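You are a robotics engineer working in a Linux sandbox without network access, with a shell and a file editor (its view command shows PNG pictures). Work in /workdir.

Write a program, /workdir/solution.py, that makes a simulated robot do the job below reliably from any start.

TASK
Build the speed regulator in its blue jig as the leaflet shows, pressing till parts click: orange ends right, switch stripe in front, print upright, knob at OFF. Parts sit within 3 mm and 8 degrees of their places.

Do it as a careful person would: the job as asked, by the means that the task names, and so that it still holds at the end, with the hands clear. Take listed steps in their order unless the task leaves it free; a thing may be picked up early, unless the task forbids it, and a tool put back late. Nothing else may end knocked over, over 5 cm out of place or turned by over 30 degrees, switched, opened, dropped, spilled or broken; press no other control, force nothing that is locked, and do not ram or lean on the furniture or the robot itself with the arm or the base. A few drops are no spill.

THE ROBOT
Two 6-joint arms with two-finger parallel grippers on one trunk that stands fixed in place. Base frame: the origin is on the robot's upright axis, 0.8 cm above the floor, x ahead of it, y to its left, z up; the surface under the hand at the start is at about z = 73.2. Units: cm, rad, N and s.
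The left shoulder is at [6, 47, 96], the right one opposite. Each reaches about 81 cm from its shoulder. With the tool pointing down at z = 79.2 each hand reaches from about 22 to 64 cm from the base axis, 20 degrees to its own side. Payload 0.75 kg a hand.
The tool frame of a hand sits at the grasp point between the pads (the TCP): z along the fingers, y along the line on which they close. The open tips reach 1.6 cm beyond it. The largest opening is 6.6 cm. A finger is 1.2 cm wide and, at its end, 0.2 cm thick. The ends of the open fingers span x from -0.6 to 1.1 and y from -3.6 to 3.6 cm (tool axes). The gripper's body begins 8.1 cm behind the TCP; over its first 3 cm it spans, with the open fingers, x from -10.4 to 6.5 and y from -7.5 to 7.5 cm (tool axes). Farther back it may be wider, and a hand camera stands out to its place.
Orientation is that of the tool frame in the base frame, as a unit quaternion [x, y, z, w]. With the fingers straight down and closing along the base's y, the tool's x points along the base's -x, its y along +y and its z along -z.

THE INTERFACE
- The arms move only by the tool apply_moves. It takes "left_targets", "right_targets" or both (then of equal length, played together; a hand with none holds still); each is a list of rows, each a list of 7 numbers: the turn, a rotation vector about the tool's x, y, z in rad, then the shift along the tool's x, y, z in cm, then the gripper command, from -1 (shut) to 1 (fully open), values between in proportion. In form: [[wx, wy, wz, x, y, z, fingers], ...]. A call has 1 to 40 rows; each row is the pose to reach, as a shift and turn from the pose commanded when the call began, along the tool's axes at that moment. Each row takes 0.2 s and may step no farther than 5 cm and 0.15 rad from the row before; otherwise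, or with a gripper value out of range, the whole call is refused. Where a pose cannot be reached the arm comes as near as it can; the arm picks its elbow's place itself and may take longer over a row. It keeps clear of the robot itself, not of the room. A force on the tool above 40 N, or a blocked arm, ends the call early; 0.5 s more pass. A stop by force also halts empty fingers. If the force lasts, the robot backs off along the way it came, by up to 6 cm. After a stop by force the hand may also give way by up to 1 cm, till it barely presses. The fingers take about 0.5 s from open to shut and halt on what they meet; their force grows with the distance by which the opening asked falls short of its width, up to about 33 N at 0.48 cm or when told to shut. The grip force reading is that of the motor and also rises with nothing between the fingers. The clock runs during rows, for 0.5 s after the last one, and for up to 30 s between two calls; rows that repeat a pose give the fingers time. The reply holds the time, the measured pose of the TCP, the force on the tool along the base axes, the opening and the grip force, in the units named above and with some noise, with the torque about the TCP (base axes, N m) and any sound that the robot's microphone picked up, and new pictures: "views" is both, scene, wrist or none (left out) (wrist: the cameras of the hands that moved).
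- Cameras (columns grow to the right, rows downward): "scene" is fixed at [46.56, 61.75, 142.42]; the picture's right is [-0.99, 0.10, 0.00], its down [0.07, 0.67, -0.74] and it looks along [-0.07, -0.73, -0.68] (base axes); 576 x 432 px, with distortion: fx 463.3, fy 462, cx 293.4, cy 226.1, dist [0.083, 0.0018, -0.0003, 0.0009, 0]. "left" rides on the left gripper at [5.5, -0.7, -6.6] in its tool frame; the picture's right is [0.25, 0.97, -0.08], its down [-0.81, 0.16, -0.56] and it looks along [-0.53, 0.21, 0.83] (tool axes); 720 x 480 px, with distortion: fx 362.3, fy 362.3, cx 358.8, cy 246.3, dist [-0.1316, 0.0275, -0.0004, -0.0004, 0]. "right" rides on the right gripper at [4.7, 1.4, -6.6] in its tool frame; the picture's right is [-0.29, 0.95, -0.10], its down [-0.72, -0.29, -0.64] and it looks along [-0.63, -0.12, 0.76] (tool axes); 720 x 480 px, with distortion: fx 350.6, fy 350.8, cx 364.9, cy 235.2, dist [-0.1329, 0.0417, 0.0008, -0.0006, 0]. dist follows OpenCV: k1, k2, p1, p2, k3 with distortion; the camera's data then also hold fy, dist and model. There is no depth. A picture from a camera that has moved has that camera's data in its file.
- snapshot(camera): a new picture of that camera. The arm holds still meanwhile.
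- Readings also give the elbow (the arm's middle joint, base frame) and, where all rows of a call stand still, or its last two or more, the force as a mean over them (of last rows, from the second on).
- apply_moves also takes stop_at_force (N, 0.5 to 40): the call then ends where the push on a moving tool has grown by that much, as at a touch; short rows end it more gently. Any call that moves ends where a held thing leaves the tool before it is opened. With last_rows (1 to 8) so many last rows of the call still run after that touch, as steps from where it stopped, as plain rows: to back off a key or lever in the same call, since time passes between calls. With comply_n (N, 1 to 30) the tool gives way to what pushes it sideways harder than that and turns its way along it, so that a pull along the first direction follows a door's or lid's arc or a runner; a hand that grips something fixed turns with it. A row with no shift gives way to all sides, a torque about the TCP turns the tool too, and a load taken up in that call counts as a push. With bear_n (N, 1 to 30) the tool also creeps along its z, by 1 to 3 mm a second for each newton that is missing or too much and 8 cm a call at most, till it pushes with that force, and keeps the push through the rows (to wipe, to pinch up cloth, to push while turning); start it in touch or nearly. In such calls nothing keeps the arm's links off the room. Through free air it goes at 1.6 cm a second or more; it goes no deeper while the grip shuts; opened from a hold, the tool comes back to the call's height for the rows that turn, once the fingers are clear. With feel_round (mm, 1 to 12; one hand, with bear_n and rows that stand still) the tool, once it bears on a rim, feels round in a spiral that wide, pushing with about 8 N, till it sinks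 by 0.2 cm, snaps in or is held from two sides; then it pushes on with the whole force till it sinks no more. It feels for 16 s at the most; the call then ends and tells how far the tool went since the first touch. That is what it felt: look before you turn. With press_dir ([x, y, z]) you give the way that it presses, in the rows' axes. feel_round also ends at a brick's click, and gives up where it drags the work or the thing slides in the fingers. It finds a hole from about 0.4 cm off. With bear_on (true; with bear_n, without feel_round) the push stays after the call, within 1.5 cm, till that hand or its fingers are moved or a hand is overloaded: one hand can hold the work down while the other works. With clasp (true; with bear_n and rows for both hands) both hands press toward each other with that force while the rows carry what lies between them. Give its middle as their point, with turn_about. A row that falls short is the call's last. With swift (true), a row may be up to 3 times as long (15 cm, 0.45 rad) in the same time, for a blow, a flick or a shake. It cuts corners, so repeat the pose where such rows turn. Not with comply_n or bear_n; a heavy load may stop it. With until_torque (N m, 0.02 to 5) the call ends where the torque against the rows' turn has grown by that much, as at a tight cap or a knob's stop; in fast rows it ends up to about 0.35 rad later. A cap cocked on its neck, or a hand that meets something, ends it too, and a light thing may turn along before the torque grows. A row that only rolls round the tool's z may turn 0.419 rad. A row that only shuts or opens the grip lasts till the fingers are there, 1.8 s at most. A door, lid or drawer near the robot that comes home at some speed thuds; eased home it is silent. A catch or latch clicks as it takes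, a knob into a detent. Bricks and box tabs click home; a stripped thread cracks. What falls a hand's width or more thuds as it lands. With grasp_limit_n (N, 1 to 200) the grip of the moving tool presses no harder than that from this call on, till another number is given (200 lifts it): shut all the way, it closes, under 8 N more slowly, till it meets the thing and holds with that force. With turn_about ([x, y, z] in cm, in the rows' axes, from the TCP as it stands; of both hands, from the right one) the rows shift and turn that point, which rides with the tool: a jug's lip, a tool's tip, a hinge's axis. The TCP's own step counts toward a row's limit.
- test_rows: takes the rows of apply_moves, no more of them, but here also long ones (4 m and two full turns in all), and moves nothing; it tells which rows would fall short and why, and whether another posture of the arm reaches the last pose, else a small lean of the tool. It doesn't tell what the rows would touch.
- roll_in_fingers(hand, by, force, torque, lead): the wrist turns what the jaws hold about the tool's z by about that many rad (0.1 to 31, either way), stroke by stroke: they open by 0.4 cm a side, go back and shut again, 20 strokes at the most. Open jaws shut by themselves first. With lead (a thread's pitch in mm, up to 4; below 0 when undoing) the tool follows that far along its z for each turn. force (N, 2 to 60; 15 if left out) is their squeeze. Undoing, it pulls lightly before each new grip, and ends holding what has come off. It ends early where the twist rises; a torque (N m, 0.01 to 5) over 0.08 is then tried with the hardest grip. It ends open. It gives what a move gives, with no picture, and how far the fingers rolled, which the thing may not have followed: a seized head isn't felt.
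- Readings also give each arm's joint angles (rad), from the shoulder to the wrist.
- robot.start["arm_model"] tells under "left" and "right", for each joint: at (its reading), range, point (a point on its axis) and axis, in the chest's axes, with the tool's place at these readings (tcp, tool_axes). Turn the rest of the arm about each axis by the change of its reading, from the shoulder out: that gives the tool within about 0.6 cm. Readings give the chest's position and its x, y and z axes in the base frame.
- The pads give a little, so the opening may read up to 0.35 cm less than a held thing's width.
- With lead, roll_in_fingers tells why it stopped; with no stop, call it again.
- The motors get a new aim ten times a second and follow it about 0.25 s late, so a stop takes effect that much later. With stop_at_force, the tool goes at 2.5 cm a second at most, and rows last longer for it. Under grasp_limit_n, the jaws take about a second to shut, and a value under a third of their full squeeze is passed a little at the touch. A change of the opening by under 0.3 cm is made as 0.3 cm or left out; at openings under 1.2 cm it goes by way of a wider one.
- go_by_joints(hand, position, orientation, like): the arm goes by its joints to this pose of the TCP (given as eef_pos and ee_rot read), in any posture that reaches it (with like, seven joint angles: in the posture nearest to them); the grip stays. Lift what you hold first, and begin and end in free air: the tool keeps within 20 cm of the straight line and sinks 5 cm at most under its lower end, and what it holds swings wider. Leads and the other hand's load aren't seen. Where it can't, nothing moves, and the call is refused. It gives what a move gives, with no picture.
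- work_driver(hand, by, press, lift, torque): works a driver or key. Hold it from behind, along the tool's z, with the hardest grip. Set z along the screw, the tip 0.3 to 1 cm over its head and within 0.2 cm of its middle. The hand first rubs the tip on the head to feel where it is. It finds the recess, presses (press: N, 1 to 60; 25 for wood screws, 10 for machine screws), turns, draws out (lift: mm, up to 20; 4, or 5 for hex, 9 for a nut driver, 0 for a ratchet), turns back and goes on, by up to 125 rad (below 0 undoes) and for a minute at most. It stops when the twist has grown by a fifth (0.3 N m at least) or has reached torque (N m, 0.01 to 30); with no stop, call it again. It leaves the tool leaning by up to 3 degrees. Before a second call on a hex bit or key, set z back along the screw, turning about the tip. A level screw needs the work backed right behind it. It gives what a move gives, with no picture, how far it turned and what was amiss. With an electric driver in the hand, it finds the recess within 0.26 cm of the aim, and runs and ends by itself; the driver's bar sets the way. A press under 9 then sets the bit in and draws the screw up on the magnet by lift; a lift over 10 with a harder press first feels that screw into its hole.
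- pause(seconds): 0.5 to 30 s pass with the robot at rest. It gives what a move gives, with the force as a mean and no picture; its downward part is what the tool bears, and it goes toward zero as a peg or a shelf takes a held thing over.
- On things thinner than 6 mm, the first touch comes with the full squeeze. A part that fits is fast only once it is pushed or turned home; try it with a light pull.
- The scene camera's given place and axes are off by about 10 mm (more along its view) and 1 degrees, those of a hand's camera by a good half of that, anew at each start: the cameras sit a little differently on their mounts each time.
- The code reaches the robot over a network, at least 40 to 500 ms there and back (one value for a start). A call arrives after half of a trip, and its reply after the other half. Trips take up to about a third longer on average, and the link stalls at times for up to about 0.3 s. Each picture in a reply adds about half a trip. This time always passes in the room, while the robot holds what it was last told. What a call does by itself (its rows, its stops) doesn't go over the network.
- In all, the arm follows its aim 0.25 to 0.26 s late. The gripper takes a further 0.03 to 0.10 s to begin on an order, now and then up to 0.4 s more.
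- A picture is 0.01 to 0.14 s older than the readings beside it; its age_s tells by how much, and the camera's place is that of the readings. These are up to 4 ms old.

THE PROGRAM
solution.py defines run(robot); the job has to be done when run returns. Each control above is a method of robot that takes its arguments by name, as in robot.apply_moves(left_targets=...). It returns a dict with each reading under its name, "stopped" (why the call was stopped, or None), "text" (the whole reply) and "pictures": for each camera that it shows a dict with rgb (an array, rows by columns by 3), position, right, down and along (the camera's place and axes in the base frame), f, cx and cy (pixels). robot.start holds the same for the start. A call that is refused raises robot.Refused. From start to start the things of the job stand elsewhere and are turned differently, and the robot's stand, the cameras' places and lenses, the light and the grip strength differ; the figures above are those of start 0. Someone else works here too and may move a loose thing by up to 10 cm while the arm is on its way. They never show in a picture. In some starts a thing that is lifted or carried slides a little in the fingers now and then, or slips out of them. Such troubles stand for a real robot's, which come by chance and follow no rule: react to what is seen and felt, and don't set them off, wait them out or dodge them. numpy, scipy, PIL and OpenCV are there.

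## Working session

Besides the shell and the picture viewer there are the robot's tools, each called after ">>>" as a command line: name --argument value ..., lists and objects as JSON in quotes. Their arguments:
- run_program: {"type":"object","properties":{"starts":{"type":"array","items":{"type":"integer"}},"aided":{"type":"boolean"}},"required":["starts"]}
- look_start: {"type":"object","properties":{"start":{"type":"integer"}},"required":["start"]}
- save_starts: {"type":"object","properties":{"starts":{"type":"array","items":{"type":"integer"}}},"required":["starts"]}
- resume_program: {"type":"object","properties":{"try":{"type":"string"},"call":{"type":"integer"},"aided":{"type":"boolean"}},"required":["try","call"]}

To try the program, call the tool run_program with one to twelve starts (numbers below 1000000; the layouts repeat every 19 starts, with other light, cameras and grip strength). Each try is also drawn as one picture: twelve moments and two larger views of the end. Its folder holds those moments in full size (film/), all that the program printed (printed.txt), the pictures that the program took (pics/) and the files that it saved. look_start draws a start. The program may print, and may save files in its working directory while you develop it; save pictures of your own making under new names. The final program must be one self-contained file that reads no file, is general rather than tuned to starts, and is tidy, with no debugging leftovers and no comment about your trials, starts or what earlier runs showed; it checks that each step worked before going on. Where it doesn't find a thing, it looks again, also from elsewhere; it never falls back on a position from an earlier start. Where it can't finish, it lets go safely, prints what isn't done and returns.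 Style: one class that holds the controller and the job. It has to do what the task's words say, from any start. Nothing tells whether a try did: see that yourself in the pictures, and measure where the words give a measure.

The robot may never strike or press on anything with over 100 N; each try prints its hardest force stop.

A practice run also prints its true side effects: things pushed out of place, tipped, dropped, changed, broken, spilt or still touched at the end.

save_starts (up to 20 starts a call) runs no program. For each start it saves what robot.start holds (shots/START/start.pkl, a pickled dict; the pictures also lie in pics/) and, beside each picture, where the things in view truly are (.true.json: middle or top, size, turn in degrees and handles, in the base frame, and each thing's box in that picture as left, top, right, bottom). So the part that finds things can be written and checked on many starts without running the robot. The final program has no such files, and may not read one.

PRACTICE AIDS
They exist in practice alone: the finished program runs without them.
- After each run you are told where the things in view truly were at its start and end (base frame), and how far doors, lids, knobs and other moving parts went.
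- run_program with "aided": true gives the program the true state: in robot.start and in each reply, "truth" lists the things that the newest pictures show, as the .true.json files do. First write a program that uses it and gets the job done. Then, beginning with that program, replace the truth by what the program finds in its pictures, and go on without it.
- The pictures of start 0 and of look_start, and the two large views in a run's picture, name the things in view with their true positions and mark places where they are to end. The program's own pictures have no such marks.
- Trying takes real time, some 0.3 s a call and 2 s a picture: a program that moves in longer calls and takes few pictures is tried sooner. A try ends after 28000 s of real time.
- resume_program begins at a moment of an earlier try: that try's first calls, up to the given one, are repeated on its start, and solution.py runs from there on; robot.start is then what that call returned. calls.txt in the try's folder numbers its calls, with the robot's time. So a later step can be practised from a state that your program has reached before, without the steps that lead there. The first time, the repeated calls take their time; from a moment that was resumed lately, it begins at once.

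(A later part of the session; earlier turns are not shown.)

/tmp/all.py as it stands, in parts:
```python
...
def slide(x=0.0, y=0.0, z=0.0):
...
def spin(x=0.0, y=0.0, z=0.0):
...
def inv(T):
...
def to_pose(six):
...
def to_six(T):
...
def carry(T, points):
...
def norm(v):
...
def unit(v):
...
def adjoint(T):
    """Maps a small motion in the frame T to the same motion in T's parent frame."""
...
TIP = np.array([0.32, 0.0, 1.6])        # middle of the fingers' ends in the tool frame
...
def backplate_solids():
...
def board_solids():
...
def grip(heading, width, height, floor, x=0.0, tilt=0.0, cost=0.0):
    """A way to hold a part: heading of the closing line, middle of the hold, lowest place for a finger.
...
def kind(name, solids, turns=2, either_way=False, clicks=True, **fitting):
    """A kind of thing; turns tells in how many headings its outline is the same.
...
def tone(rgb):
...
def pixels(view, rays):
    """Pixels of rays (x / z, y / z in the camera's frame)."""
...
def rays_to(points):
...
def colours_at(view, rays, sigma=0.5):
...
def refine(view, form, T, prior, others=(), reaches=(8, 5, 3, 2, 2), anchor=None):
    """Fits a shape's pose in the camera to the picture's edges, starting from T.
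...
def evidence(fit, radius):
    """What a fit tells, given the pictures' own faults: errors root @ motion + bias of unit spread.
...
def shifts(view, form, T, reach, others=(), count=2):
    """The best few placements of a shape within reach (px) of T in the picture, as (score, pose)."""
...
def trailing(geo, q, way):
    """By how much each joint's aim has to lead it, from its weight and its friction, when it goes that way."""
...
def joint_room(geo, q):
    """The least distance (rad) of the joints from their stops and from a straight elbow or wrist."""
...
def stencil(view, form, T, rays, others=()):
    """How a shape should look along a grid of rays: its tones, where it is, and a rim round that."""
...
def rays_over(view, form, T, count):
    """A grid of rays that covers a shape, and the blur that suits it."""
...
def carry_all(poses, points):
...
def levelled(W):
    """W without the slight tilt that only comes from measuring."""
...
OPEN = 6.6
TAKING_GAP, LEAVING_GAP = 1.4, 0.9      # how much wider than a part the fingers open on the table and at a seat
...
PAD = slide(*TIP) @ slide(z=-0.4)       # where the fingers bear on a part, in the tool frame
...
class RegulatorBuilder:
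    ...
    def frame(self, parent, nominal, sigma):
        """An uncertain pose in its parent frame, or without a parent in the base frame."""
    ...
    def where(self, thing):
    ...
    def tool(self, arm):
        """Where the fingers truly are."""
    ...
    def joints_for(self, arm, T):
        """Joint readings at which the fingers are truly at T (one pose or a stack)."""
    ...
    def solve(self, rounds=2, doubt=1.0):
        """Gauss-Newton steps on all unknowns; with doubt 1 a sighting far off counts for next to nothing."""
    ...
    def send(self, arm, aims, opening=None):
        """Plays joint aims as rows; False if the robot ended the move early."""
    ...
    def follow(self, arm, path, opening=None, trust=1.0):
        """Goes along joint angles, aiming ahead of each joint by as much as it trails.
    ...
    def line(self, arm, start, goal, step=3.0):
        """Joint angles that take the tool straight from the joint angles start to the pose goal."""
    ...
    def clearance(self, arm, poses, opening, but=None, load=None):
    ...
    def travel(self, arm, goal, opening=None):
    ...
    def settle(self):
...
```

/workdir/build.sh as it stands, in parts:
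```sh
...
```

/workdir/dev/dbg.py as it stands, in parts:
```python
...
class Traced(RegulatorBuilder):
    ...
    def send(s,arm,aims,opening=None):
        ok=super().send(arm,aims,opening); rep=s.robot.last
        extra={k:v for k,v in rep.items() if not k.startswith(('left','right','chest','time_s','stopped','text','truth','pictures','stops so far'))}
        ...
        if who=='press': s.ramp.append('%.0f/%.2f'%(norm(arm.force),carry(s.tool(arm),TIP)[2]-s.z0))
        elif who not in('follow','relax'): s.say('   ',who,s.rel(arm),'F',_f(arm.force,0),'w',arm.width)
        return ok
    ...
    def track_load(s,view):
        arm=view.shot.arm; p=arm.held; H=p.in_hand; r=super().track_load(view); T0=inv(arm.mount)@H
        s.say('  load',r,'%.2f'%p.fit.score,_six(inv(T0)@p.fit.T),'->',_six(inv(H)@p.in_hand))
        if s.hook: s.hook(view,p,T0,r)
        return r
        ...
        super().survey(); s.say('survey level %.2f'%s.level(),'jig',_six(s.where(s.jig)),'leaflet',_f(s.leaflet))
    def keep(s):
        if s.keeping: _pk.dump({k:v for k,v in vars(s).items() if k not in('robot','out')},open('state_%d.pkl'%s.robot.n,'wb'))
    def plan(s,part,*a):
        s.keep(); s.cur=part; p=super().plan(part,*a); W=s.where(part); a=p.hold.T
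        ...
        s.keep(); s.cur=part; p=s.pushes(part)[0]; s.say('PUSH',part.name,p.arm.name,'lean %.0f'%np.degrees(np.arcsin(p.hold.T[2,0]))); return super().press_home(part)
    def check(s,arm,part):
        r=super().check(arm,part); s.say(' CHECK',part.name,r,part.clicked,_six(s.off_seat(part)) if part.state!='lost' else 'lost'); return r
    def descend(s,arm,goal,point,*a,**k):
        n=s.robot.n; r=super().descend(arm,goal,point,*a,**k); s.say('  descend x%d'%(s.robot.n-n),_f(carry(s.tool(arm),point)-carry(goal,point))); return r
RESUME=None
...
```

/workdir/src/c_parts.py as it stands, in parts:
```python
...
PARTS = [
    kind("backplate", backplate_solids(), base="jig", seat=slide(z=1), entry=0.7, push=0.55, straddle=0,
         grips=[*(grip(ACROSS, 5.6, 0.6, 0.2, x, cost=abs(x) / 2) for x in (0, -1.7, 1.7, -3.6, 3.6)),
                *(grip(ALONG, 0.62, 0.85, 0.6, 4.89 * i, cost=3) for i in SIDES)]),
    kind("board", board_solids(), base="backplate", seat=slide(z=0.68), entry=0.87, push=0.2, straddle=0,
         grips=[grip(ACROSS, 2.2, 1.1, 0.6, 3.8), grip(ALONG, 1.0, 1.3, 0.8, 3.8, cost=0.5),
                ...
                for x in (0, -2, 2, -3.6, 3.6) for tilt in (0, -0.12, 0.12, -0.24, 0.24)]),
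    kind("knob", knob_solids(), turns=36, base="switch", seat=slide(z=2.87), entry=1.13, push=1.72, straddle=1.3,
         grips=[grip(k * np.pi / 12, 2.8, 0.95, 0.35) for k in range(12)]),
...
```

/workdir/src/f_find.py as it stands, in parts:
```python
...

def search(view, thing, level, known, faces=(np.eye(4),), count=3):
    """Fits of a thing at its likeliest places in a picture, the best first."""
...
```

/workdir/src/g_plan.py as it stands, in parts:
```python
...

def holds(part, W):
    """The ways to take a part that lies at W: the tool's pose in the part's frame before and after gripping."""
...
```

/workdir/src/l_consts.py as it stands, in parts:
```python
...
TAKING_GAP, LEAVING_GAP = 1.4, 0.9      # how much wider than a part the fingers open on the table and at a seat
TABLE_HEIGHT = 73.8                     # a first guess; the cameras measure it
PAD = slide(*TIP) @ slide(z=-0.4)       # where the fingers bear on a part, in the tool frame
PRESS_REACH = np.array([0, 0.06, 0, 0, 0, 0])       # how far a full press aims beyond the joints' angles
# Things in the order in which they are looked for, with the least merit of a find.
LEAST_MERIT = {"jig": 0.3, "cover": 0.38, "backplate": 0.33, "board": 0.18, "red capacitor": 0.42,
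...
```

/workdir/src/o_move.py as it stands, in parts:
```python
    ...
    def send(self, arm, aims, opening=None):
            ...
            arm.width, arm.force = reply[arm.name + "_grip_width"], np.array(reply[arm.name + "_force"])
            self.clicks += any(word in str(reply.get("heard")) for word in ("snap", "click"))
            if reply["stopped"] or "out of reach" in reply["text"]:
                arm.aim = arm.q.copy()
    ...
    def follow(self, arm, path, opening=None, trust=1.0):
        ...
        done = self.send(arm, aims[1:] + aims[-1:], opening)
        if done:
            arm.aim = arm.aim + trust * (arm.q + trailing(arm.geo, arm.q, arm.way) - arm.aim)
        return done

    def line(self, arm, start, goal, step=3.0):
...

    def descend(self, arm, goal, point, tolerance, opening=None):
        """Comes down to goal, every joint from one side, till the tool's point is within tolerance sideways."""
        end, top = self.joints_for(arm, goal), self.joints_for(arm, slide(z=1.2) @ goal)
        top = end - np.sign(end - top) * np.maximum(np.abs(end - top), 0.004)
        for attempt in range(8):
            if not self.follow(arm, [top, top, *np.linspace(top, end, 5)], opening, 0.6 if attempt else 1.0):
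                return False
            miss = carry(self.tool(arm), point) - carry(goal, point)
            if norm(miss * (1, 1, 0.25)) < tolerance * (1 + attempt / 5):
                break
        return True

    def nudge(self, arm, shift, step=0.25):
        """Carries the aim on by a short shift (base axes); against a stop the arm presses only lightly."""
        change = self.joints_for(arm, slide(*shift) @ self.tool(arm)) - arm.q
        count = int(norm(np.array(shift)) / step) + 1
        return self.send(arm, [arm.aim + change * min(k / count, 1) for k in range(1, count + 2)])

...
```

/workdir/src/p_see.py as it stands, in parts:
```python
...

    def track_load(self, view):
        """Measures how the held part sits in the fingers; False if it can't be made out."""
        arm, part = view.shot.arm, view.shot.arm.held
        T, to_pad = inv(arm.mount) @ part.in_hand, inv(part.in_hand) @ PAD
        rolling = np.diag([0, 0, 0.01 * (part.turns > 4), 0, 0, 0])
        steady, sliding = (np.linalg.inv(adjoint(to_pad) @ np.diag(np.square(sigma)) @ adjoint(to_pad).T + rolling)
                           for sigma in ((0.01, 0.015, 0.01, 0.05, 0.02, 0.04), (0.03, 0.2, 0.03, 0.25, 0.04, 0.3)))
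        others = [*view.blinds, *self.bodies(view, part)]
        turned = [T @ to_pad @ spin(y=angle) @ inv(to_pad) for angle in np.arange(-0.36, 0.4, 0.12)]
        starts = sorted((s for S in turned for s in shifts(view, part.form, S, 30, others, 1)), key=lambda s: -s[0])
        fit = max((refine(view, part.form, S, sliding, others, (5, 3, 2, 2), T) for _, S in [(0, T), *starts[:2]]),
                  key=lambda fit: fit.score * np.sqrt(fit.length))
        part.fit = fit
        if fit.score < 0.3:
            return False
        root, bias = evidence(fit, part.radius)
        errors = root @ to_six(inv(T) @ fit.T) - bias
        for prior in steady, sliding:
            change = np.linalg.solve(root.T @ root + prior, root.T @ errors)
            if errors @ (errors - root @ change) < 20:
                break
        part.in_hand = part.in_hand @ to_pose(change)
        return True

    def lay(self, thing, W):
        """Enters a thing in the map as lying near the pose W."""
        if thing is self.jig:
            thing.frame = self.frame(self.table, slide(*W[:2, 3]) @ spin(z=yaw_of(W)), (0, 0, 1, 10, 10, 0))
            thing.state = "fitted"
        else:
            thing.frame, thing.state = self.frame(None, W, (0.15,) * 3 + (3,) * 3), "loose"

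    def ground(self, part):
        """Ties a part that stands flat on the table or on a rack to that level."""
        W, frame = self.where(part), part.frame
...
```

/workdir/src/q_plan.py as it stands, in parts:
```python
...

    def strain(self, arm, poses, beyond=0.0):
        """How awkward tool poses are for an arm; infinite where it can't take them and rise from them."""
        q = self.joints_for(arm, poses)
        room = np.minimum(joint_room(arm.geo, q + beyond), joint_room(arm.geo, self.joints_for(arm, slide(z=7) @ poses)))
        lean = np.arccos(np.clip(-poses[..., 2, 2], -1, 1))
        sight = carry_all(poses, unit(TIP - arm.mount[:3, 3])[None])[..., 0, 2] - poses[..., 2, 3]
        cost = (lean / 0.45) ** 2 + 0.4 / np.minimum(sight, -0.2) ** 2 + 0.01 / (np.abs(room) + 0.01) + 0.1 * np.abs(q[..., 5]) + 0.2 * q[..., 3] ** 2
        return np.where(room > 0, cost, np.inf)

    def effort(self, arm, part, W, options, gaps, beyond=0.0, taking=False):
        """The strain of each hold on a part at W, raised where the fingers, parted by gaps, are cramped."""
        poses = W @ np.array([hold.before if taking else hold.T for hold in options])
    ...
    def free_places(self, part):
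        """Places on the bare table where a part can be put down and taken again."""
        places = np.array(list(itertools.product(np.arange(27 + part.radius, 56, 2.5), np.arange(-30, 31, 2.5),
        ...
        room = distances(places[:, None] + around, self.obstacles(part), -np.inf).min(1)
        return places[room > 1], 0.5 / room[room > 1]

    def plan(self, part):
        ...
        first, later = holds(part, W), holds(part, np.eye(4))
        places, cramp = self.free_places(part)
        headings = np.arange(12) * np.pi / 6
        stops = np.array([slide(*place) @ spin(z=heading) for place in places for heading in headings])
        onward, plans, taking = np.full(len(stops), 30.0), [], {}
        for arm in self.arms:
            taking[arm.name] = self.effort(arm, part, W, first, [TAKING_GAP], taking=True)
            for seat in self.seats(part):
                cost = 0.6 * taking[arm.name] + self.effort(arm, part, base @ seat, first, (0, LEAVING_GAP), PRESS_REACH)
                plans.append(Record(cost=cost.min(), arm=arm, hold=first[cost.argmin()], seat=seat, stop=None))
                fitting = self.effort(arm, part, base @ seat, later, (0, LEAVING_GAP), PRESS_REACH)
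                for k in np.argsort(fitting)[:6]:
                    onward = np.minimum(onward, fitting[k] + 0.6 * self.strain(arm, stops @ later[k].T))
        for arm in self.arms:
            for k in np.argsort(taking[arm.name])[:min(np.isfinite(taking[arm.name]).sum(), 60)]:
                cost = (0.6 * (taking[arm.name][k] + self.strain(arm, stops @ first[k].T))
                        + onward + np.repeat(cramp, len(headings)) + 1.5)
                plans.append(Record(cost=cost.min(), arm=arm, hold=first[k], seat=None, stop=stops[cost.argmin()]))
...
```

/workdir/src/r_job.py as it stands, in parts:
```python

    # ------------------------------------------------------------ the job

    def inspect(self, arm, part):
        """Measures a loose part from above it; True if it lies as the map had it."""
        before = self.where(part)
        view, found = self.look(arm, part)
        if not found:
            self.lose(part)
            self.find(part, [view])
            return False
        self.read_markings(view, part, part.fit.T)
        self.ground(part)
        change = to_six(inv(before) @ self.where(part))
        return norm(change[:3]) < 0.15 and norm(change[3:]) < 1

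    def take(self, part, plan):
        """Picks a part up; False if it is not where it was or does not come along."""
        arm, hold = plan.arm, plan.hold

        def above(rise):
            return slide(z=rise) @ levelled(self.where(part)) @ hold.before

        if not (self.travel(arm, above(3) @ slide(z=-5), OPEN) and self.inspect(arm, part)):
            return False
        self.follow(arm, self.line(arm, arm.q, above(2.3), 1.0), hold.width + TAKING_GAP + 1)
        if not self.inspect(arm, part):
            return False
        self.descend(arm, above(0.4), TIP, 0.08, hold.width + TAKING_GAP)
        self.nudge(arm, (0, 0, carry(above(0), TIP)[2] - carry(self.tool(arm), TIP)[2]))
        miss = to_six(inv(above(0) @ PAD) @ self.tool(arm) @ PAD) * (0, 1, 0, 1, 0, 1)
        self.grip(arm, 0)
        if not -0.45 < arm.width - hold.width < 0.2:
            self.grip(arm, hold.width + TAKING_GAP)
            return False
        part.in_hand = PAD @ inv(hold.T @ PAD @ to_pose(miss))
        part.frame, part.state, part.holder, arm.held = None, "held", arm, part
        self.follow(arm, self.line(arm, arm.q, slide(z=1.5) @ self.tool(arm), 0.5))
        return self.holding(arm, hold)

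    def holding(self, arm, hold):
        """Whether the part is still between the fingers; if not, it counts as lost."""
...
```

```bash
cd /workdir/dev && export OMP_NUM_THREADS=1 OPENBLAS_NUM_THREADS=1 && cat > /tmp/a.py <<'E'
import sys; sys.path.insert(0,'/workdir/dev')
from eng2 import *
def drift(view, earlier, form, T):
    rays = rays_over(view, form, T, 80)[0]
    rays = rays[cv2.erode(stencil(view, form, T, rays, view.blinds)[1], np.ones((5, 5))) > 0]
    def slopes(v, shift):
        b = tone(colours_at(v, rays[:, None] + (shift + np.array([(1, 0), (0, 1), (-1, 0), (0, -1)])) / view.f, 0.7))[..., 0]
        return unit(np.clip(b[:, :2] - b[:, 2:], -0.3, 0.3).ravel())
    was = slopes(earlier, 0)
    moves = np.array(list(itertools.product(np.arange(-3, 3.1, 0.5), repeat=2)))
    alike = np.array([was @ slopes(view, m) for m in moves])
    return moves[alike.argmax()], alike.max(), alike[len(moves)//2], alike[norm(moves)>1.9].max()
for r in ('017_start24','018_start24','018_start27'):
    first={}; last=None
    for t in tracks(r):
        if t['state']!='held' :
            if t['state']=='loose': first.pop(t['name'],None)
            continue
        v=tview(r,t)
        T,v0=first.setdefault(t['name'],(t['T0'],v))
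        if v0 is v: continue
        t0=time.time(); d=drift(v,v0,KINDS[t['name']].form,T)
        print(r,t['n'],t['name'],d[0],np.array(d[1:]),'%.2f'%(time.time()-t0))
E
python3 /tmp/a.py
```

```text
017_start24 42 backplate [0. 0.] [0.943 0.943 0.801] 0.19
017_start24 50 backplate [0. 0.] [0.938 0.938 0.804] 0.17
017_start24 84 board [0. 0.] [0.983 0.983 0.775] 0.12
017_start24 89 board [0. 0.] [0.979 0.979 0.781] 0.11
017_start24 123 yellow capacitor [0. 0.] [0.937 0.937 0.494] 0.16
017_start24 126 yellow capacitor [0. 0.] [0.905 0.905 0.466] 0.16
017_start24 153 red capacitor [0. 0.] [0.93  0.93  0.556] 0.15
017_start24 176 red capacitor [0. 0.] [0.886 0.886 0.554] 0.16
017_start24 185 red capacitor [0. 0.] [0.868 0.868 0.544] 0.16
017_start24 194 red capacitor [0. 0.] [0.857 0.857 0.549] 0.16
017_start24 226 blue capacitor [0. 0.] [0.917 0.917 0.602] 0.16
017_start24 229 blue capacitor [0. 0.] [0.921 0.921 0.623] 0.17
017_start24 258 switch [0. 0.] [0.77  0.77  0.605] 0.16
017_start24 284 switch [0. 0.] [0.756 0.756 0.528] 0.15
017_start24 290 switch [0. 0.] [0.753 0.753 0.533] 0.15
017_start24 355 knob [0. 0.] [0.914 0.914 0.826] 0.23
017_start24 361 knob [0. 0.] [0.904 0.904 0.82 ] 0.20
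018_start24 35 backplate [0. 0.] [0.96  0.96  0.817] 0.18
018_start24 76 board [0. 0.] [0.984 0.984 0.777] 0.12
018_start24 84 board [0. 0.] [0.982 0.982 0.786] 0.12
018_start24 135 yellow capacitor [ 0.5 -1. ] [0.456 0.309 0.366] 0.17
018_start24 138 yellow capacitor [ 0.5 -0.5] [0.48  0.432 0.309] 0.16
018_start24 141 yellow capacitor [0.5 0. ] [0.537 0.533 0.325] 0.17
018_start24 183 red capacitor [0. 0.] [0.96  0.96  0.542] 0.14
018_start24 203 red capacitor [0. 0.] [0.866 0.866 0.623] 0.17
018_start24 232 blue capacitor [0. 0.] [0.88  0.88  0.521] 0.18
018_start24 236 blue capacitor [0. 0.] [0.931 0.931 0.548] 0.18
018_start24 259 switch [0. 0.] [0.792 0.792 0.544] 0.15
018_start24 280 switch [0. 0.] [0.904 0.904 0.611] 0.15
018_start24 305 cover [0. 0.] [0.912 0.912 0.651] 0.18
018_start24 329 knob [0. 0.] [0.946 0.946 0.795] 0.22
018_start27 37 backplate [0. 0.] [0.887 0.887 0.736] 0.16
018_start27 65 backplate [0. 0.] [0.978 0.978 0.799] 0.16
018_start27 109 board [0. 0.] [0.907 0.907 0.666] 0.17
018_start27 129 board [0. 0.] [0.973 0.973 0.737] 0.14
018_start27 176 yellow capacitor [0. 0.] [0.972 0.972 0.656] 0.14
018_start27 184 yellow capacitor [0.5 1. ] [0.901 0.729 0.815] 0.14
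018_start27 233 red capacitor [0.5 0. ] [0.94  0.927 0.649] 0.14
018_start27 237 red capacitor [0.5 0. ] [0.934 0.921 0.642] 0.14
018_start27 242 red capacitor [ 0.5 -0.5] [0.921 0.911 0.622] 0.14
018_start27 247 red capacitor [0.5 0. ] [0.937 0.927 0.668] 0.14
018_start27 281 red capacitor [0.  0.5] [0.934 0.921 0.797] 0.15
018_start27 284 red capacitor [0. 0.] [0.912 0.912 0.765] 0.15
018_start27 289 red capacitor [0.5 0. ] [0.876 0.874 0.78 ] 0.15
018_start27 294 red capacitor [0. 0.] [0.947 0.947 0.82 ] 0.14
018_start27 340 blue capacitor [0. 0.] [0.606 0.606 0.387] 0.18
018_start27 368 switch [0.5 2.5] [0.775 0.606 0.775] 0.18
018_start27 377 switch [0.  2.5] [0.204 0.172 0.204] 0.17
018_start27 384 switch [0. 3.] [0.25 0.16 0.25] 0.17
018_start27 430 cover [0. 0.] [0.936 0.936 0.623] 0.16
018_start27 436 cover [0. 0.] [0.899 0.899 0.583] 0.17
018_start27 460 knob [0. 0.] [0.981 0.981 0.777] 0.21
018_start27 465 knob [0. 0.] [0.98  0.98  0.776] 0.20
```

```bash
cd /workdir/dev && export OMP_NUM_THREADS=1 OPENBLAS_NUM_THREADS=1 && cat > /tmp/b.py <<'E'
import sys; sys.path.insert(0,'/workdir/dev')
from eng2 import *
ims=[]
r='018_start24'
for t in tracks(r):
    if t['state']=='held' and t['n'] in (128,135,198,203):
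        v=tview(r,t); form=KINDS[t['name']].form
        if t['n'] in (128,198): c=pixels(v,rays_to(carry(t['T0'],form.corners))).mean(0).astype(int)
        ims.append(np.uint8(255*(v.rgb[c[1]-50:c[1]+60,c[0]-65:c[0]+65]/255)**.75)); print(logof(r)[t['n']][2]['pictures']['left'].get('age_s'))
mont(ims,4,sc=2.6)
E
python3 /tmp/b.py
```

```text
0.095
0.068
0.067
0.077
```

View /tmp/m.png

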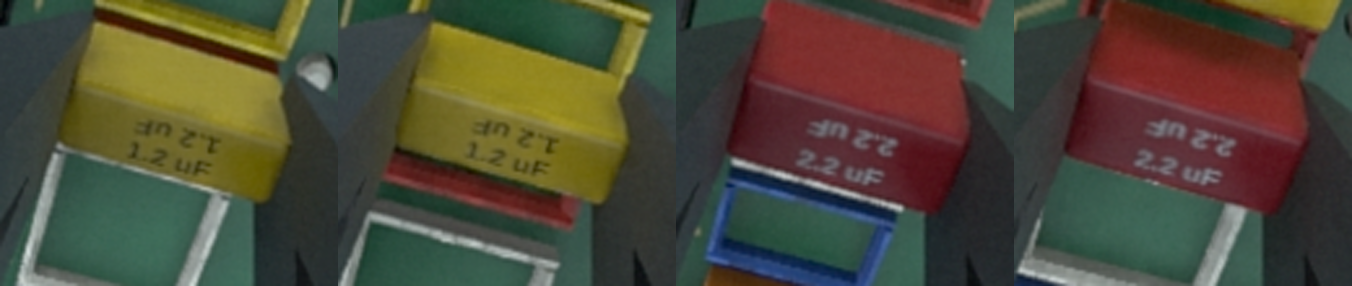

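```bash
cd /workdir && grep -v '\.track\|\.find' runs/018_start27/trace.txt | cut -c1-150 | awk '$1>=350'
```

```text
350   track switch True 0.65 0.65 1.00 [.1 .1 -.6][-.01 .00 .07]
352   track switch True 0.62 0.52 1.00 [.2 .0 -.1][-.00 .02 .05]
354   descend x2 [.09 -.02 -.06]
355     nudge tipz 0.84 F [1 1 1] w 3.38
356     grip tipz 0.83 F [2 1 4] w 1.88
359   load True 0.50 [-.3 .0 -.1][.03 -.00 .11] -> [-.1 -.1 -.0][.04 -.00 .01]
359   track board None 0.47 0.08 0.44 [-.3 -.1 .8][-.02 .03 -.00]
367   descend x8 [.03 .51 .51]
368   load True 0.52 [.8 1.9 .2][-.04 .03 .13] -> [.3 .9 .0][-.00 .01 .00]
370    !! None {'heard': 'pop'} w 1.89
376   descend x8 [-.18 -.17 -.65]
377   load True 0.50 [-1.3 .2 .3][.19 -.02 .43] -> [-1.0 .2 .2][.22 -.03 .32]
383   descend x6 [.05 -.02 .10]
384   load True 0.48 [-.0 -.0 .1][-.03 .01 .13] -> [.0 -.0 .0][.00 .00 .00]
384   track backpl True 0.70 0.41 0.21 [-.2 .2 .0][.10 -.08 .03]
384   track board None 0.47 -0.04 0.39 [-.2 -.0 .6][.18 -.14 .00]
385     nudge [.4 .4 .1][-.09 .17 .37] F [-5 -3 8] w 1.88
390   press False 15/-.03 21/-.04 26/-.04 26/-.04 34/-.05 [.7 .4 .2][-.10 .23 .32] [5 3 33]
392     grip [.8 .3 .2][-.08 .26 .30] F [1 1 -2] w 2.88
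395   track board False 0.49 0.08 0.66 [-.2 -.2 .6][.02 -.06 .00]
395   track switch True 0.61 0.56 1.00 [8.0 -.4 4.8][.02 -.02 .18]
395  CHECK switch None False [7.4 .1 3.9][-.07 .21 .36]
395 PUSH switch right lean 20
397   track switch True 0.70 0.41 1.00 [1.9 .1 .6][.02 .03 .05]
398     grip tip[-.56 .12 5.94] F [8 6 -1] w 1.3
400   descend x2 [.00 -.07 .07]
401     nudge tip[-.39 .30 2.09] F [-1 -0 5] w 1.3
404    !! None {'heard': 'snap'} w 1.32
404   press True 10/-.23 17/-.26 20/-.32 tip[-.31 .32 1.77] [-0 -0 20]
408   track switch True 0.57 0.53 1.00 [-2.1 2.3 -3.0][-.00 -.04 .18]
408  CHECK switch None True [8.2 .6 3.4][-.07 .25 .34]
408 PLAN cover [-.0 -.0 -104.0][55.04 -23.06 .00] right cost 2.7 w 5.6 lean 20 seat
410   track cover False 0.02 -0.01 1.00 [.0 .0 .0][-.01 -.01 .00]
410  find cover True ('[.0 -.0 -106.9][57.02 -21.23 .00]', 1)
410 PLAN cover [.0 -.0 -106.9][57.02 -21.23 .00] right cost 2.7 w 5.6 lean 20 seat
412   track cover True 0.96 0.94 0.99 [-.1 -.1 -.0][-.02 .03 .01]
414   track cover True 0.95 0.91 1.00 [-.2 .0 -.0][-.01 .02 .02]
416   descend x2 [-.07 .04 -.03]
417     nudge tipz 0.89 F [-0 -0 1] w 6.55
418     grip tipz 0.86 F [-2 0 2] w 5.47
421   load True 0.93 [-.2 .0 .1][-.01 -.00 .06] -> [-.1 .0 .1][.00 -.00 .02]
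429   descend x8 [-.13 -.05 .10]
430   load True 0.93 [.0 .2 -.0][-.01 .00 .05] -> [-.0 .1 -.0][-.00 .00 .01]
435   descend x5 [.06 .03 .06]
436   load True 0.89 [.0 .1 -.0][-.01 .00 .04] -> [.0 .1 -.0][-.00 .00 .01]
437     nudge [.3 .2 -.2][-.06 .12 .21] F [0 0 4] w 5.47
439    !! None {'heard': 'snap'} w 5.47
439   press True 15/-.05 22/-.15 [.3 .3 -.1][-.02 .09 .06] [4 2 22]
441     grip [.5 .2 -.2][.01 .09 .05] F [2 0 -1] w 6.48
444   track cover True 0.95 0.94 0.99 [-.5 -.3 -.1][-.01 -.05 .03]
444  CHECK cover None True [-.1 -.0 -.2][-.04 .05 .08]
444 PLAN knob [-.1 .0 -89.3][42.17 -12.03 .00] right cost 2.2 w 2.8 lean 16 seat
446   track jig None 0.38 0.63 0.01 [.1 .1 -.1][.05 -.03 -.02]
446   track knob True 0.99 0.89 1.00 [-.4 -.3 -1.7][-.00 -.04 -.05]
448   track knob True 0.86 0.87 1.00 [-.2 .2 -.6][.01 -.02 -.08]
449   descend x1 [-.01 .00 .05]
450     nudge tipz 0.32 F [-1 -1 1] w 4.19
451     grip tipz 0.32 F [-1 -1 9] w 2.66
454   load True 0.71 [3.8 1.6 -.3][-.04 .02 -.23] -> [1.6 1.1 -.2][-.08 .07 -.02]
459   descend x5 [.01 .01 -.12]
460   load True 0.75 [-1.7 -1.1 4.8][.04 -.05 -.09] -> [-.7 -.6 4.6][.02 -.03 -.00]
464   descend x4 [.02 .03 .19]
465   load True 0.75 [-1.0 -.4 .4][.01 -.02 -.09] -> [-.4 -.3 .2][-.00 -.00 -.00]
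466     nudge [-.0 .1 .6][-.10 .12 .03] F [1 1 10] w 2.64
469    !! None {'heard': 'snap'} w 2.64
469   press True 17/-.02 19/-.03 21/-.11 [-.3 .0 .6][-.04 .09 -.09] [-6 -4 20]
471     grip [-.6 -.1 .5][-.06 .04 .00] F [5 4 1] w 3.74
474   track knob True 0.99 0.93 1.00 [-.3 -.4 .1][-.01 -.07 -.07]
474  CHECK knob None True [-.6 -.3 .6][-.05 .02 -.10]
```

```bash
cd /workdir/dev && cat > /tmp/e.py <<'E'
import sys; sys.path.insert(0,'/workdir/dev')
from ed import *
sub('c_parts','kind("backplate", backplate_solids(), base="jig", seat=slide(z=1), entry=0.7, push=0.55, straddle=0,',
 'kind("backplate", backplate_solids(), clicks=False, base="jig", seat=slide(z=1), entry=0.7, push=0.55, straddle=0,',
 'kind("board", board_solids(), base="backplate", seat=slide(z=0.68), entry=0.87, push=0.2, straddle=0,',
 'kind("board", board_solids(), clicks=False, base="backplate", seat=slide(z=0.68), entry=0.87, push=0.2, straddle=0,',
 'seat=slide(z=2.87), entry=1.13','seat=slide(z=2.8), entry=1.2')
sub('f_find','''def search(view''','''def unmoved(view, earlier, form, T):
    """Whether the print and edges within a shape at T show where they did in an earlier picture."""
    rays = rays_over(view, form, T, 80)[0]
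    rays = rays[cv2.erode(stencil(view, form, T, rays, view.blinds)[1], np.ones((5, 5))) > 0]
    around = np.array([(1, 0), (0, 1), (-1, 0), (0, -1)])

    def slopes(picture, move):
        brightness = tone(colours_at(picture, rays[:, None] + (move + around) / view.f, 0.7))[..., 0]
        return unit(np.clip(brightness[:, :2] - brightness[:, 2:], -0.3, 0.3).ravel())

    moves = np.array(list(itertools.product(np.arange(-4.2, 4.3, 0.7), repeat=2)))
    alike = np.array([slopes(view, move) for move in moves]) @ slopes(earlier, 0)
    DRIFT[:] = *moves[alike.argmax()], alike.max()
    return alike.max() > 0.3 and norm(moves[alike.argmax()]) < 1.7


DRIFT = [0, 0, 0]


def search(view''')
redef('p_see','track_load','''
    def track_load(self, view):
        """Measures how the held part sits in the fingers; False if that is no longer known exactly.

        The picture tells little about a small part, so it is taken to sit as it was gripped till it moves."""
        arm, part = view.shot.arm, view.shot.arm.held
        if part.small and part.gripped:
            part.in_hand = part.gripped.in_hand
        T, to_pad = inv(arm.mount) @ part.in_hand, inv(part.in_hand) @ PAD
        if part.small and part.gripped and unmoved(view, part.gripped.view, part.form, T):
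            return True
        rolling = np.diag([0, 0, 0.01 * (part.turns > 4), 0, 0, 0])
        steady, sliding = (np.linalg.inv(adjoint(to_pad) @ np.diag(np.square(sigma)) @ adjoint(to_pad).T + rolling)
                           for sigma in ((0.01, 0.015, 0.01, 0.05, 0.02, 0.04), (0.03, 0.2, 0.03, 0.25, 0.04, 0.3)))
        others = [*view.blinds, *self.bodies(view, part)]
        if part.small and not part.gripped:
            fit, priors = refine(view, part.form, T, steady, others, (4, 3, 2, 2)), [steady]
        else:
            turned = [T @ to_pad @ spin(y=angle) @ inv(to_pad) for angle in np.arange(-0.36, 0.4, 0.12)]
            starts = sorted((s for S in turned for s in shifts(view, part.form, S, 30, others, 1)), key=lambda s: -s[0])
            fits = [refine(view, part.form, S, sliding, others, (5, 3, 2, 2), T) for _, S in [(0, T), *starts[:2]]]
            fit, priors = max(fits, key=lambda fit: fit.score * np.sqrt(fit.length)), [steady, sliding]
        part.fit = fit
        if fit.score < 0.25:
            return False
        root, bias = evidence(fit, part.radius)
        errors = root @ to_six(inv(T) @ fit.T) - bias
        for prior in priors:
            change = np.linalg.solve(root.T @ root + prior, root.T @ errors)
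            if errors @ (errors - root @ change) < 20:
                break
        part.in_hand = part.in_hand @ to_pose(change)
        return not (part.small and part.gripped)
''')
sub('o_move','''        if done:
            arm.aim = arm.aim + trust * (arm.q + trailing(arm.geo, arm.q, arm.way) - arm.aim)
        return done
''','''        if done:
            arm.aim = arm.aim + trust * (arm.q + trailing(arm.geo, arm.q, arm.way) - arm.aim)
        return done
''','''            self.clicks += any(word in str(reply.get("heard")) for word in ("snap", "click"))
''','''            self.clicks += any(word in str(reply.get("heard")) for word in ("snap", "click"))
''')
redef('o_move','descend','''
    def descend(self, arm, goal, point, tolerance, opening=None):
        """Comes down to goal, every joint from one side, till the tool's point is within tolerance sideways.

        False if something is in the way."""
        end, top = self.joints_for(arm, goal), self.joints_for(arm, slide(z=1.2) @ goal)
        top = end - np.sign(end - top) * np.maximum(np.abs(end - top), RUN_UP)
        for attempt in range(8):
            if not self.follow(arm, [top, top, *np.linspace(top, end, 5)], opening, max(1 / (attempt + 1), 0.35)):
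                return False
            miss = carry(self.tool(arm), point) - carry(goal, point)
            if attempt and miss[2] > 0.4:
                return False
            if norm(miss * (1, 1, 0.25)) < tolerance * (1 + attempt / 6) and miss[2] < 0.4:
                break
        return True
''')
sub('l_consts','''# Things in''','''RUN_UP = np.array([4, 4, 9, 5, 5, 4]) / 1000        # the least turn that takes up a joint's slack
# Things in''')
redef('q_plan','strain','''
    def strain(self, arm, poses, beyond=0.0):
        """How awkward tool poses are for an arm; infinite where it can't take them and rise from them."""
        q, risen = self.joints_for(arm, poses), self.joints_for(arm, slide(z=7) @ poses)
        room = np.minimum(joint_room(arm.geo, q + beyond), joint_room(arm.geo, risen))
        lean = np.arccos(np.clip(-poses[..., 2, 2], -1, 1))
        sight = poses[..., 2, :3] @ unit(TIP - arm.mount[:3, 3])
        cost = ((lean / 0.45) ** 2 + 0.4 / np.minimum(sight, -0.2) ** 2 + 0.01 / (np.abs(room) + 0.01)
                + 0.1 * np.abs(q[..., 5]) + 0.2 * q[..., 3] ** 2)
        return np.where((room > 0) & clear_of_stand(poses), cost, np.inf)
''')
sub('g_plan','''def holds(part, W):''','''def clear_of_stand(poses):
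    """Whether, at these tool poses, the gripper's body keeps off the foot of the robot's stand."""
    corners = carry_all(poses, np.array([*itertools.product((-10.4, 7), (-7.5, 7.5), [-7.5]), (0, 0, 0)]))
    return ((corners[..., 0] > 19) | (corners[..., 2] > 82.5)).all(-1) & (corners[..., -1, 0] > 26)


def holds(part, W):''')
open('/workdir/src/r_job.py','w').write('''
    # ------------------------------------------------------------ the job

    def inspect(self, arm, part):
        """Measures a loose part from above it; True if it lies as the map had it."""
        before = self.where(part)
        view, found = self.look(arm, part)
        if not found:
            self.lose(part)
            self.find(part, [view])
            return False
        self.read_markings(view, part, part.fit.T)
        self.ground(part)
        change = to_six(inv(before) @ self.where(part))
        return norm(change[:3]) < 0.15 and norm(change[3:]) < 1

    def take(self, part, plan):
        """Picks a part up; False if it is not where it was or does not come along."""
        arm, hold = plan.arm, plan.hold

        def above(rise):
            return slide(z=rise) @ levelled(self.where(part)) @ hold.before

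        if not (self.travel(arm, above(3) @ slide(z=-5), OPEN) and self.inspect(arm, part)):
            return False
        self.follow(arm, self.line(arm, arm.q, above(2.3), 1.0), hold.width + TAKING_GAP + 1)
        if not self.inspect(arm, part):
            return False
        if not self.descend(arm, above(0.4), TIP, 0.13, hold.width + TAKING_GAP):
            self.rise(arm, 3)
            return False
        self.nudge(arm, (0, 0, carry(above(0), TIP)[2] - carry(self.tool(arm), TIP)[2]))
        miss = to_six(inv(above(0) @ PAD) @ self.tool(arm) @ PAD) * (0, 1, 0, 1, 0, 1)
        self.grip(arm, 0)
        if not -0.4 < arm.width - hold.width < 0.2:
            self.grip(arm, hold.width + TAKING_GAP)
            self.rise(arm, 3)
            return False
        part.in_hand, part.width, part.gripped = PAD @ inv(hold.T @ PAD @ to_pose(miss)), hold.width, None
        part.frame, part.state, part.holder, arm.held = None, "held", arm, part
        view = self.picture(arm)
        self.track_load(view)
        part.gripped = Record(view=view, in_hand=part.in_hand)
        self.rise(arm, 1.5)
        return self.holding(arm)

    def holding(self, arm):
        """Whether a part is still between the fingers; if it has slipped out, it counts as lost."""
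        if arm.held and arm.width < arm.held.width - 0.4:
            self.lose(arm.held)
            arm.held = None
        return bool(arm.held)

    def bring(self, arm, seat, entry):
        """Brings the held part to just above where it meets the guides of a seat on its base.

        False if it slides or slips on the way, or if something is in the way."""
        part = arm.held

        def target():
            return self.where(self.things[part.base]) @ seat

        def above(rise):
            return slide(z=entry + rise) @ target() @ inv(part.in_hand)

        if norm(self.off_seat(part)[3:]) > 3 and not self.travel(arm, above(1.8)):
            return False
        tolerance = 0.055 if part.small else 0.07
        for attempt in range(6):
            if not (self.holding(arm) and self.look(arm, part)[1]):
                return False
            miss = to_six(inv(target()) @ self.where(part))
            if attempt and norm(miss[3:5]) < tolerance * (1.2 + attempt / 3) and norm(miss[:3]) < 0.04:
                return True
            if not self.descend(arm, above(0.35), part.in_hand[:3, 3], tolerance):
                break
        return False

    def let_go(self, arm, gap):
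        """Opens the fingers and draws them up off the part, which is then taken to lie where it was held."""
        part, W = arm.held, self.where(arm.held)
        self.relax(arm)
        self.grip(arm, part.width + gap)
        arm.held = None
        part.frame, part.state = self.frame(None, W, (0.04,) * 3 + (0.12,) * 3), "loose"
        self.rise(arm, part.height + 0.5)

    def put_down(self, arm, stop):
        """Stands the held part on the table, at stop if that works, else at another free place."""
        part = arm.held
        for attempt in range(3):
            arrived = self.travel(arm, slide(z=2) @ stop @ inv(part.in_hand))
            if not self.holding(arm):
                return
            self.look(arm, part)
            if arrived and self.descend(arm, slide(z=0.5) @ stop @ inv(part.in_hand), TIP, 0.4):
                self.nudge(arm, (0, 0, stop[2, 3] - self.where(part)[2, 3] - 0.3))
                if self.where(part)[2, 3] < stop[2, 3] + 0.45:
                    break
            stop = self.spare_place(arm, stop)
        if self.holding(arm):
            self.let_go(arm, TAKING_GAP)

    def fit(self, arm, seat):
        """Lowers the held part into its seat, feeling about if it stands on a rim, and presses it home."""
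        part, clicks = arm.held, self.clicks
        for x, y in (0, 0), (0, 0), (0, 0.12), (0, -0.12), (0.12, 0), (-0.12, 0):
            if not self.bring(arm, slide(x, y) @ seat, part.entry):
                break
            self.nudge(arm, (0, 0, -self.off_seat(part)[5] - 0.2))
            part.clicked = self.clicks > clicks or self.press(arm, PAD[:3, 3], 15)
            if not self.holding(arm):
                return
            if part.clicked or self.off_seat(part)[5] < SUNK:
                part.clicked = part.clicked or (part.clicks and self.press(arm, PAD[:3, 3], 31))
                self.let_go(arm, LEAVING_GAP)
                return self.check(arm, part)
            self.relax(arm)
            self.rise(arm, 1.5)
        if self.holding(arm):
            self.put_down(arm, self.spare_place(arm, self.where(part)))

    def check(self, arm, part):
        """Looks where a part is that the fingers have just left."""
        self.follow(arm, self.line(arm, arm.q, self.tool(arm) @ slide(z=-3)), OPEN)
        if self.look(arm, part)[1] is False and not part.clicked:
            self.lose(part)

    def press_home(self, part):
        """Presses a part that sits in its place with the fingertips till it clicks."""
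        push = self.pushes(part)[0]
        arm, base = push.arm, self.things[part.base]

        def above(rise):
            return slide(z=rise) @ self.where(base) @ part.seat @ push.hold.T

        self.travel(arm, above(part.height - part.push + 2), OPEN)
        self.look(arm, part)
        self.grip(arm, part.straddle)
        clicks = self.clicks
        if self.descend(arm, above(0.7), push.hold.point, 0.08):
            self.nudge(arm, (0, 0, -0.8))
            part.clicked = self.clicks > clicks or self.press(arm, push.hold.point, 38)
            self.relax(arm)
        self.rise(arm, part.height - part.push + 1)
        self.check(arm, part)

    def in_place(self, part):
        off = self.off_seat(part)
        return norm(off[:3]) < 0.12 and norm(off[3:5]) < 0.25 and off[5] < SUNK

    def assemble(self, part):
        presses = 0
        for _ in range(14):
            if part.state == "lost":
                self.hunt(part)
            if not self.in_place(part):
                plan = self.plan(part)
                if self.take(part, plan):
                    self.fit(plan.arm, plan.seat) if plan.stop is None else self.put_down(plan.arm, plan.stop)
            elif part.clicks and not part.clicked and presses < 2:
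                presses += 1
                self.press_home(part)
            else:
                part.state = "fitted"
                return self.settle()
        raise RuntimeError(f"the {part.name} does not go into its place")

    def build(self):
        if self.jig.state == "lost":
            self.survey()
        for part in self.things.values():
            if part.state != "fitted":
                self.assemble(part)
        for arm in self.arms:
            self.park(arm)


''')
sub('o_move','''    def nudge(self''','''    def rise(self, arm, height):
        return self.follow(arm, self.line(arm, arm.q, slide(z=height) @ self.tool(arm), 0.6))

    def nudge(self''')
sub('q_plan','''        return places[room > 1], 0.5 / room[room > 1]
''','''        headings = np.arange(12) * np.pi / 6
        stops = [slide(*place) @ spin(z=heading) for place in places[room > 1] for heading in headings]
        return np.array(stops), np.repeat(0.5 / room[room > 1], len(headings))

    def spare_place(self, arm, W):
        """A handy place to stand the held part, near the pose W but not at it."""
        part = arm.held
        stops, cramp = self.free_places(part)
        away = norm(stops[:, :2, 3] - W[:2, 3])
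        cost = self.strain(arm, stops @ inv(part.in_hand)) + cramp + away / 20 + 5 * (away < 5)
        best = stops[np.argsort(cost)[:40]]
        room = self.clearance(arm, best @ inv(part.in_hand), min(part.width + TAKING_GAP, OPEN), part)
        return best[np.argmax(np.minimum(room, 0.05))]
''','''        places, cramp = self.free_places(part)
        headings = np.arange(12) * np.pi / 6
        stops = np.array([slide(*place) @ spin(z=heading) for place in places for heading in headings])
''','''        stops, cramp = self.free_places(part)
''','"""Places on the bare table where a part can be put down and taken again."""','"""Poses on the bare table where a part can be put down and taken again, and how cramped each is."""')
sub('l_consts','TABLE_HEIGHT =','SUNK = 0.29                             # a part higher than this above its seat stands on a rim\nTABLE_HEIGHT =')
sub('dev/dbg','''H=p.in_hand; r=super().track_load(view); T0=inv(arm.mount)@H
        s.say('  load',r,'%.2f'%p.fit.score,_six(inv(T0)@p.fit.T),'->',_six(inv(H)@p.in_hand))
''','''H=p.in_hand; p.fit=None; DRIFT[2]=0; r=super().track_load(view); T0=inv(arm.mount)@H
        s.say('  load' if r else '  SLID',*(('%.2f'%p.fit.score,_six(inv(T0)@p.fit.T),'->',_six(inv(H)@p.in_hand)) if p.fit else ()),_f(DRIFT,1) if DRIFT[2] else '')
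        if not p.fit: p.fit=Record(T=T0,score=1)
''','''        ok=super().send(arm,aims,opening); rep''','''        t0=carry(s.tool(arm),TIP); ok=super().send(arm,aims,opening); rep''',
'''s.say('   ',who,s.rel(arm),''','''s.say('   ',who,s.rel(arm),_f(carry(s.tool(arm),TIP)-t0) if who=='nudge' else '',''',
"s.say('  descend x%d'%(s.robot.n-n),","s.say('  descend x%d'%(s.robot.n-n),'' if r else 'BLOCKED',",
"    def check(s,arm,part):","""    def holding(s,arm):
        p=arm.held; r=super().holding(arm)
        if p and not r: s.say('  DROPPED',p.name)
        return r
    def check(s,arm,part):""",
"if k not in('robot','out')},","if k not in('robot','out')},")
E
python3 /tmp/e.py && cd /workdir && ./build.sh rec dbg && sed -n 1,40p dev/pt.py
```

```text
1740 solution.py
from eng2 import *
from laytab import LAY
NAMES={'regulator backplate':'backplate','circuit board':'board','rotary switch':'switch','regulator cover':'cover','regulator knob':'knob'}
def world(k):
    R=Record(start=pickle.load(open('/workdir/shots/%d/start.pkl'%k,'rb')))
    b=RegulatorBuilder(R); L=LAY[k]; z=L['jig'][2]-.5
    b.x[5]=z-TABLE_HEIGHT
    for n,v in L.items():
        if 'leaf' in n:
            a=np.radians(v[3]); b.leaflet=np.array([v[0]+9.7*np.sin(a),v[1]-9.7*np.cos(a),a]); continue
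        t=b.things[NAMES.get(n,n)]
        zz=v[2]-t.height/2; zz=z if zz<z+.25 else z+1.2
        b.lay(t,slide(v[0],v[1],zz)@spin(z=np.radians(v[3])))
        if zz>z+.5: b.racks.append((RACK,b.where(t)))
    return b
if __name__=='__main__':
  for k in map(int,sys.argv[1:] or range(19)):
    b=world(k); out=[]; t0=time.time()
    for kd in PARTS:
        part=b.things[kd.name]; s=kd.name[:3]+':'
        for i in range(4):
            try: p=b.plan(part)
            except RuntimeError: s+='FAIL'; break
            W=b.where(part); tip=carry(p.hold.T,TIP)
            s+='%s%d'%(p.arm.name[0].upper(),round(np.degrees(np.arccos(-p.hold.T[2,2]))))+('(w%.1f,x%.0f%s)'%(p.hold.width,tip[0],'' if np.allclose(p.hold.T,p.hold.before) else ',t') if p.hold.cost or p.hold.width<2 else '')
            if p.stop is None: break
            b.lay(part,p.stop); s+='>'
        b.lay(part,b.where(b.things[part.base])@part.seat); out.append(s)
    print(k,' '.join(out),'%.0fs'%(time.time()-t0),flush=True)
```

```bash
cd /workdir/dev && export OMP_NUM_THREADS=1 OPENBLAS_NUM_THREADS=1 && python3 - <<'E'
from ed import *
sub('q_plan','+ onward + np.repeat(cramp, len(headings)) + 1.5)','+ onward + cramp + 1.5)')
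sub('dev/dbg',"    def keep(s):\n","    def keep(s):\n        for t in s.things.values(): t.gripped=None\n")
E
(python3 pt.py 0 1 2 3 4 5 6 7 8 > /tmp/p1.txt 2>&1 &  python3 pt.py 9 10 11 12 13 14 15 16 17 18 > /tmp/p2.txt 2>&1; wait); cat /tmp/p1.txt /tmp/p2.txt; python3 -c "
from laytab import LAY
print(LAY[7])"
```

```text
0 bac:L8>L32(w5.6,x-1) boa:R28 yel:L20 red:R0>L24 blu:R36 swi:R4>L36 cov:L36 kno:R24 5s
1 bac:L0 boa:L8 yel:L12 red:R12(w0.9,x-0)>L0 blu:L24 swi:R0>L0 cov:R20(w5.6,x2)>L0 kno:L4 8s
2 bac:L4 boa:R28(w1.0,x4)>L4 yel:L4 red:L0 blu:R12(w1.1,x0)>L0 swi:R4>L4 cov:L4 kno:R20>L0 8s
3 bac:L4 boa:L12 yel:L16 red:R4(w0.9,x0)>L0 blu:L8 swi:L28 cov:R20>L4 kno:R24>L4 9s
4 bac:L20(w5.6,x-2) boa:L24(w2.4,x0) yel:R0>L12 red:R28(w0.9,x-0)>L16 blu:L32 swi:R4>L24 cov:R4>L24 kno:L24 7s
5 bac:L4 boa:L4 yel:L4 red:R8(w0.9,x-0)>L0 blu:L4 swi:R4>L4 cov:L20(w5.6,x-3) kno:L0 7s
6 bac:L20 boa:L32 yel:R4>L8 red:R4(w0.9,x-0)>L12 blu:L28 swi:R4>L16 cov:R4>L16 kno:R24 9s
7 bac:L20(w0.6,x-5)>R0 boa:L0>R4 yel:R8 red:R8 blu:FAIL swi:R0 cov:R4 kno:R0 6s
8 bac:L20(w0.6,x-5)>R8 boa:L4>R0 yel:R16 red:R12 blu:R0 swi:R8 cov:R8 kno:R8 6s
9 bac:L8 boa:L16 yel:L0 red:L20 blu:R4>L12 swi:R4>L8 cov:R8(w5.6,x-0,t)>L8 kno:R24 8s
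10 bac:L8 boa:L16 yel:L20 red:R4(w0.9,x-0)>L0 blu:R4(w1.1,x-0)>L12 swi:R4>L8 cov:R4(w5.6,x-0,t)>L8 kno:R32>L4 9s
11 bac:L20 boa:L32 yel:L8 red:R4(w0.9,x0)>L12 blu:R4(w1.1,x0)>L28 swi:R4>L20 cov:R20>L20 kno:R4>L12 8s
12 bac:L16(w0.6,x5)>R20 boa:R16 yel:R32 red:R28 blu:R12 swi:R20 cov:L4>R20 kno:R12 6s
13 bac:L28 boa:R20 yel:L16 red:R4>L20 blu:R28 swi:R32 cov:L28 kno:R24 5s
14 bac:L32(w0.6,x-5)>R8 boa:L4>R0 yel:R16 red:R12 blu:R4(w1.1,x0)>R0 swi:R8 cov:R8 kno:R8 6s
15 bac:R12 boa:L24(w1.0,x4)>R4 yel:R24 red:R20 blu:R8 swi:R12 cov:L4>R12 kno:R12 6s
16 bac:R12 boa:L24(w1.0,x4)>R0 yel:R20 red:R16 blu:R4 swi:R8 cov:R28 kno:R8 5s
17 bac:L0 boa:R36(w2.4,x-3)>L8 yel:R4>L4 red:R16>L0 blu:R0(w1.1,x0)>L4 swi:R4>L0 cov:L0 kno:L0 7s
18 bac:L4>L24 boa:R20>L36 yel:L12 red:L32 blu:R4(w1.1,x-0)>L28 swi:R4>L20 cov:L20 kno:R4>L12 6s
{'regulator backplate': [64.0, 11.6, 76.8, -90.0], 'circuit board': [47.9, 10.5, 75.8, -74.0], 'yellow capacitor': [37.9, -22.9, 75.7, 60.0], 'red capacitor': [48.8, -36.6, 75.8, -136.0], 'blue capacitor': [51.9, -18.0, 75.9, -68.0], 'rotary switch': [34.8, -34.9, 76.9, -83.0], 'regulator cover': [62.4, -25.5, 76.1, -113.0], 'regulator knob': [42.9, -22.4, 75.8, -111.0], 'jig': [51.5, -10.7, 75.4, -104]}
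```

```bash
cd /workdir && ./build.sh rec dbg
```

```text
1741 solution.py
```

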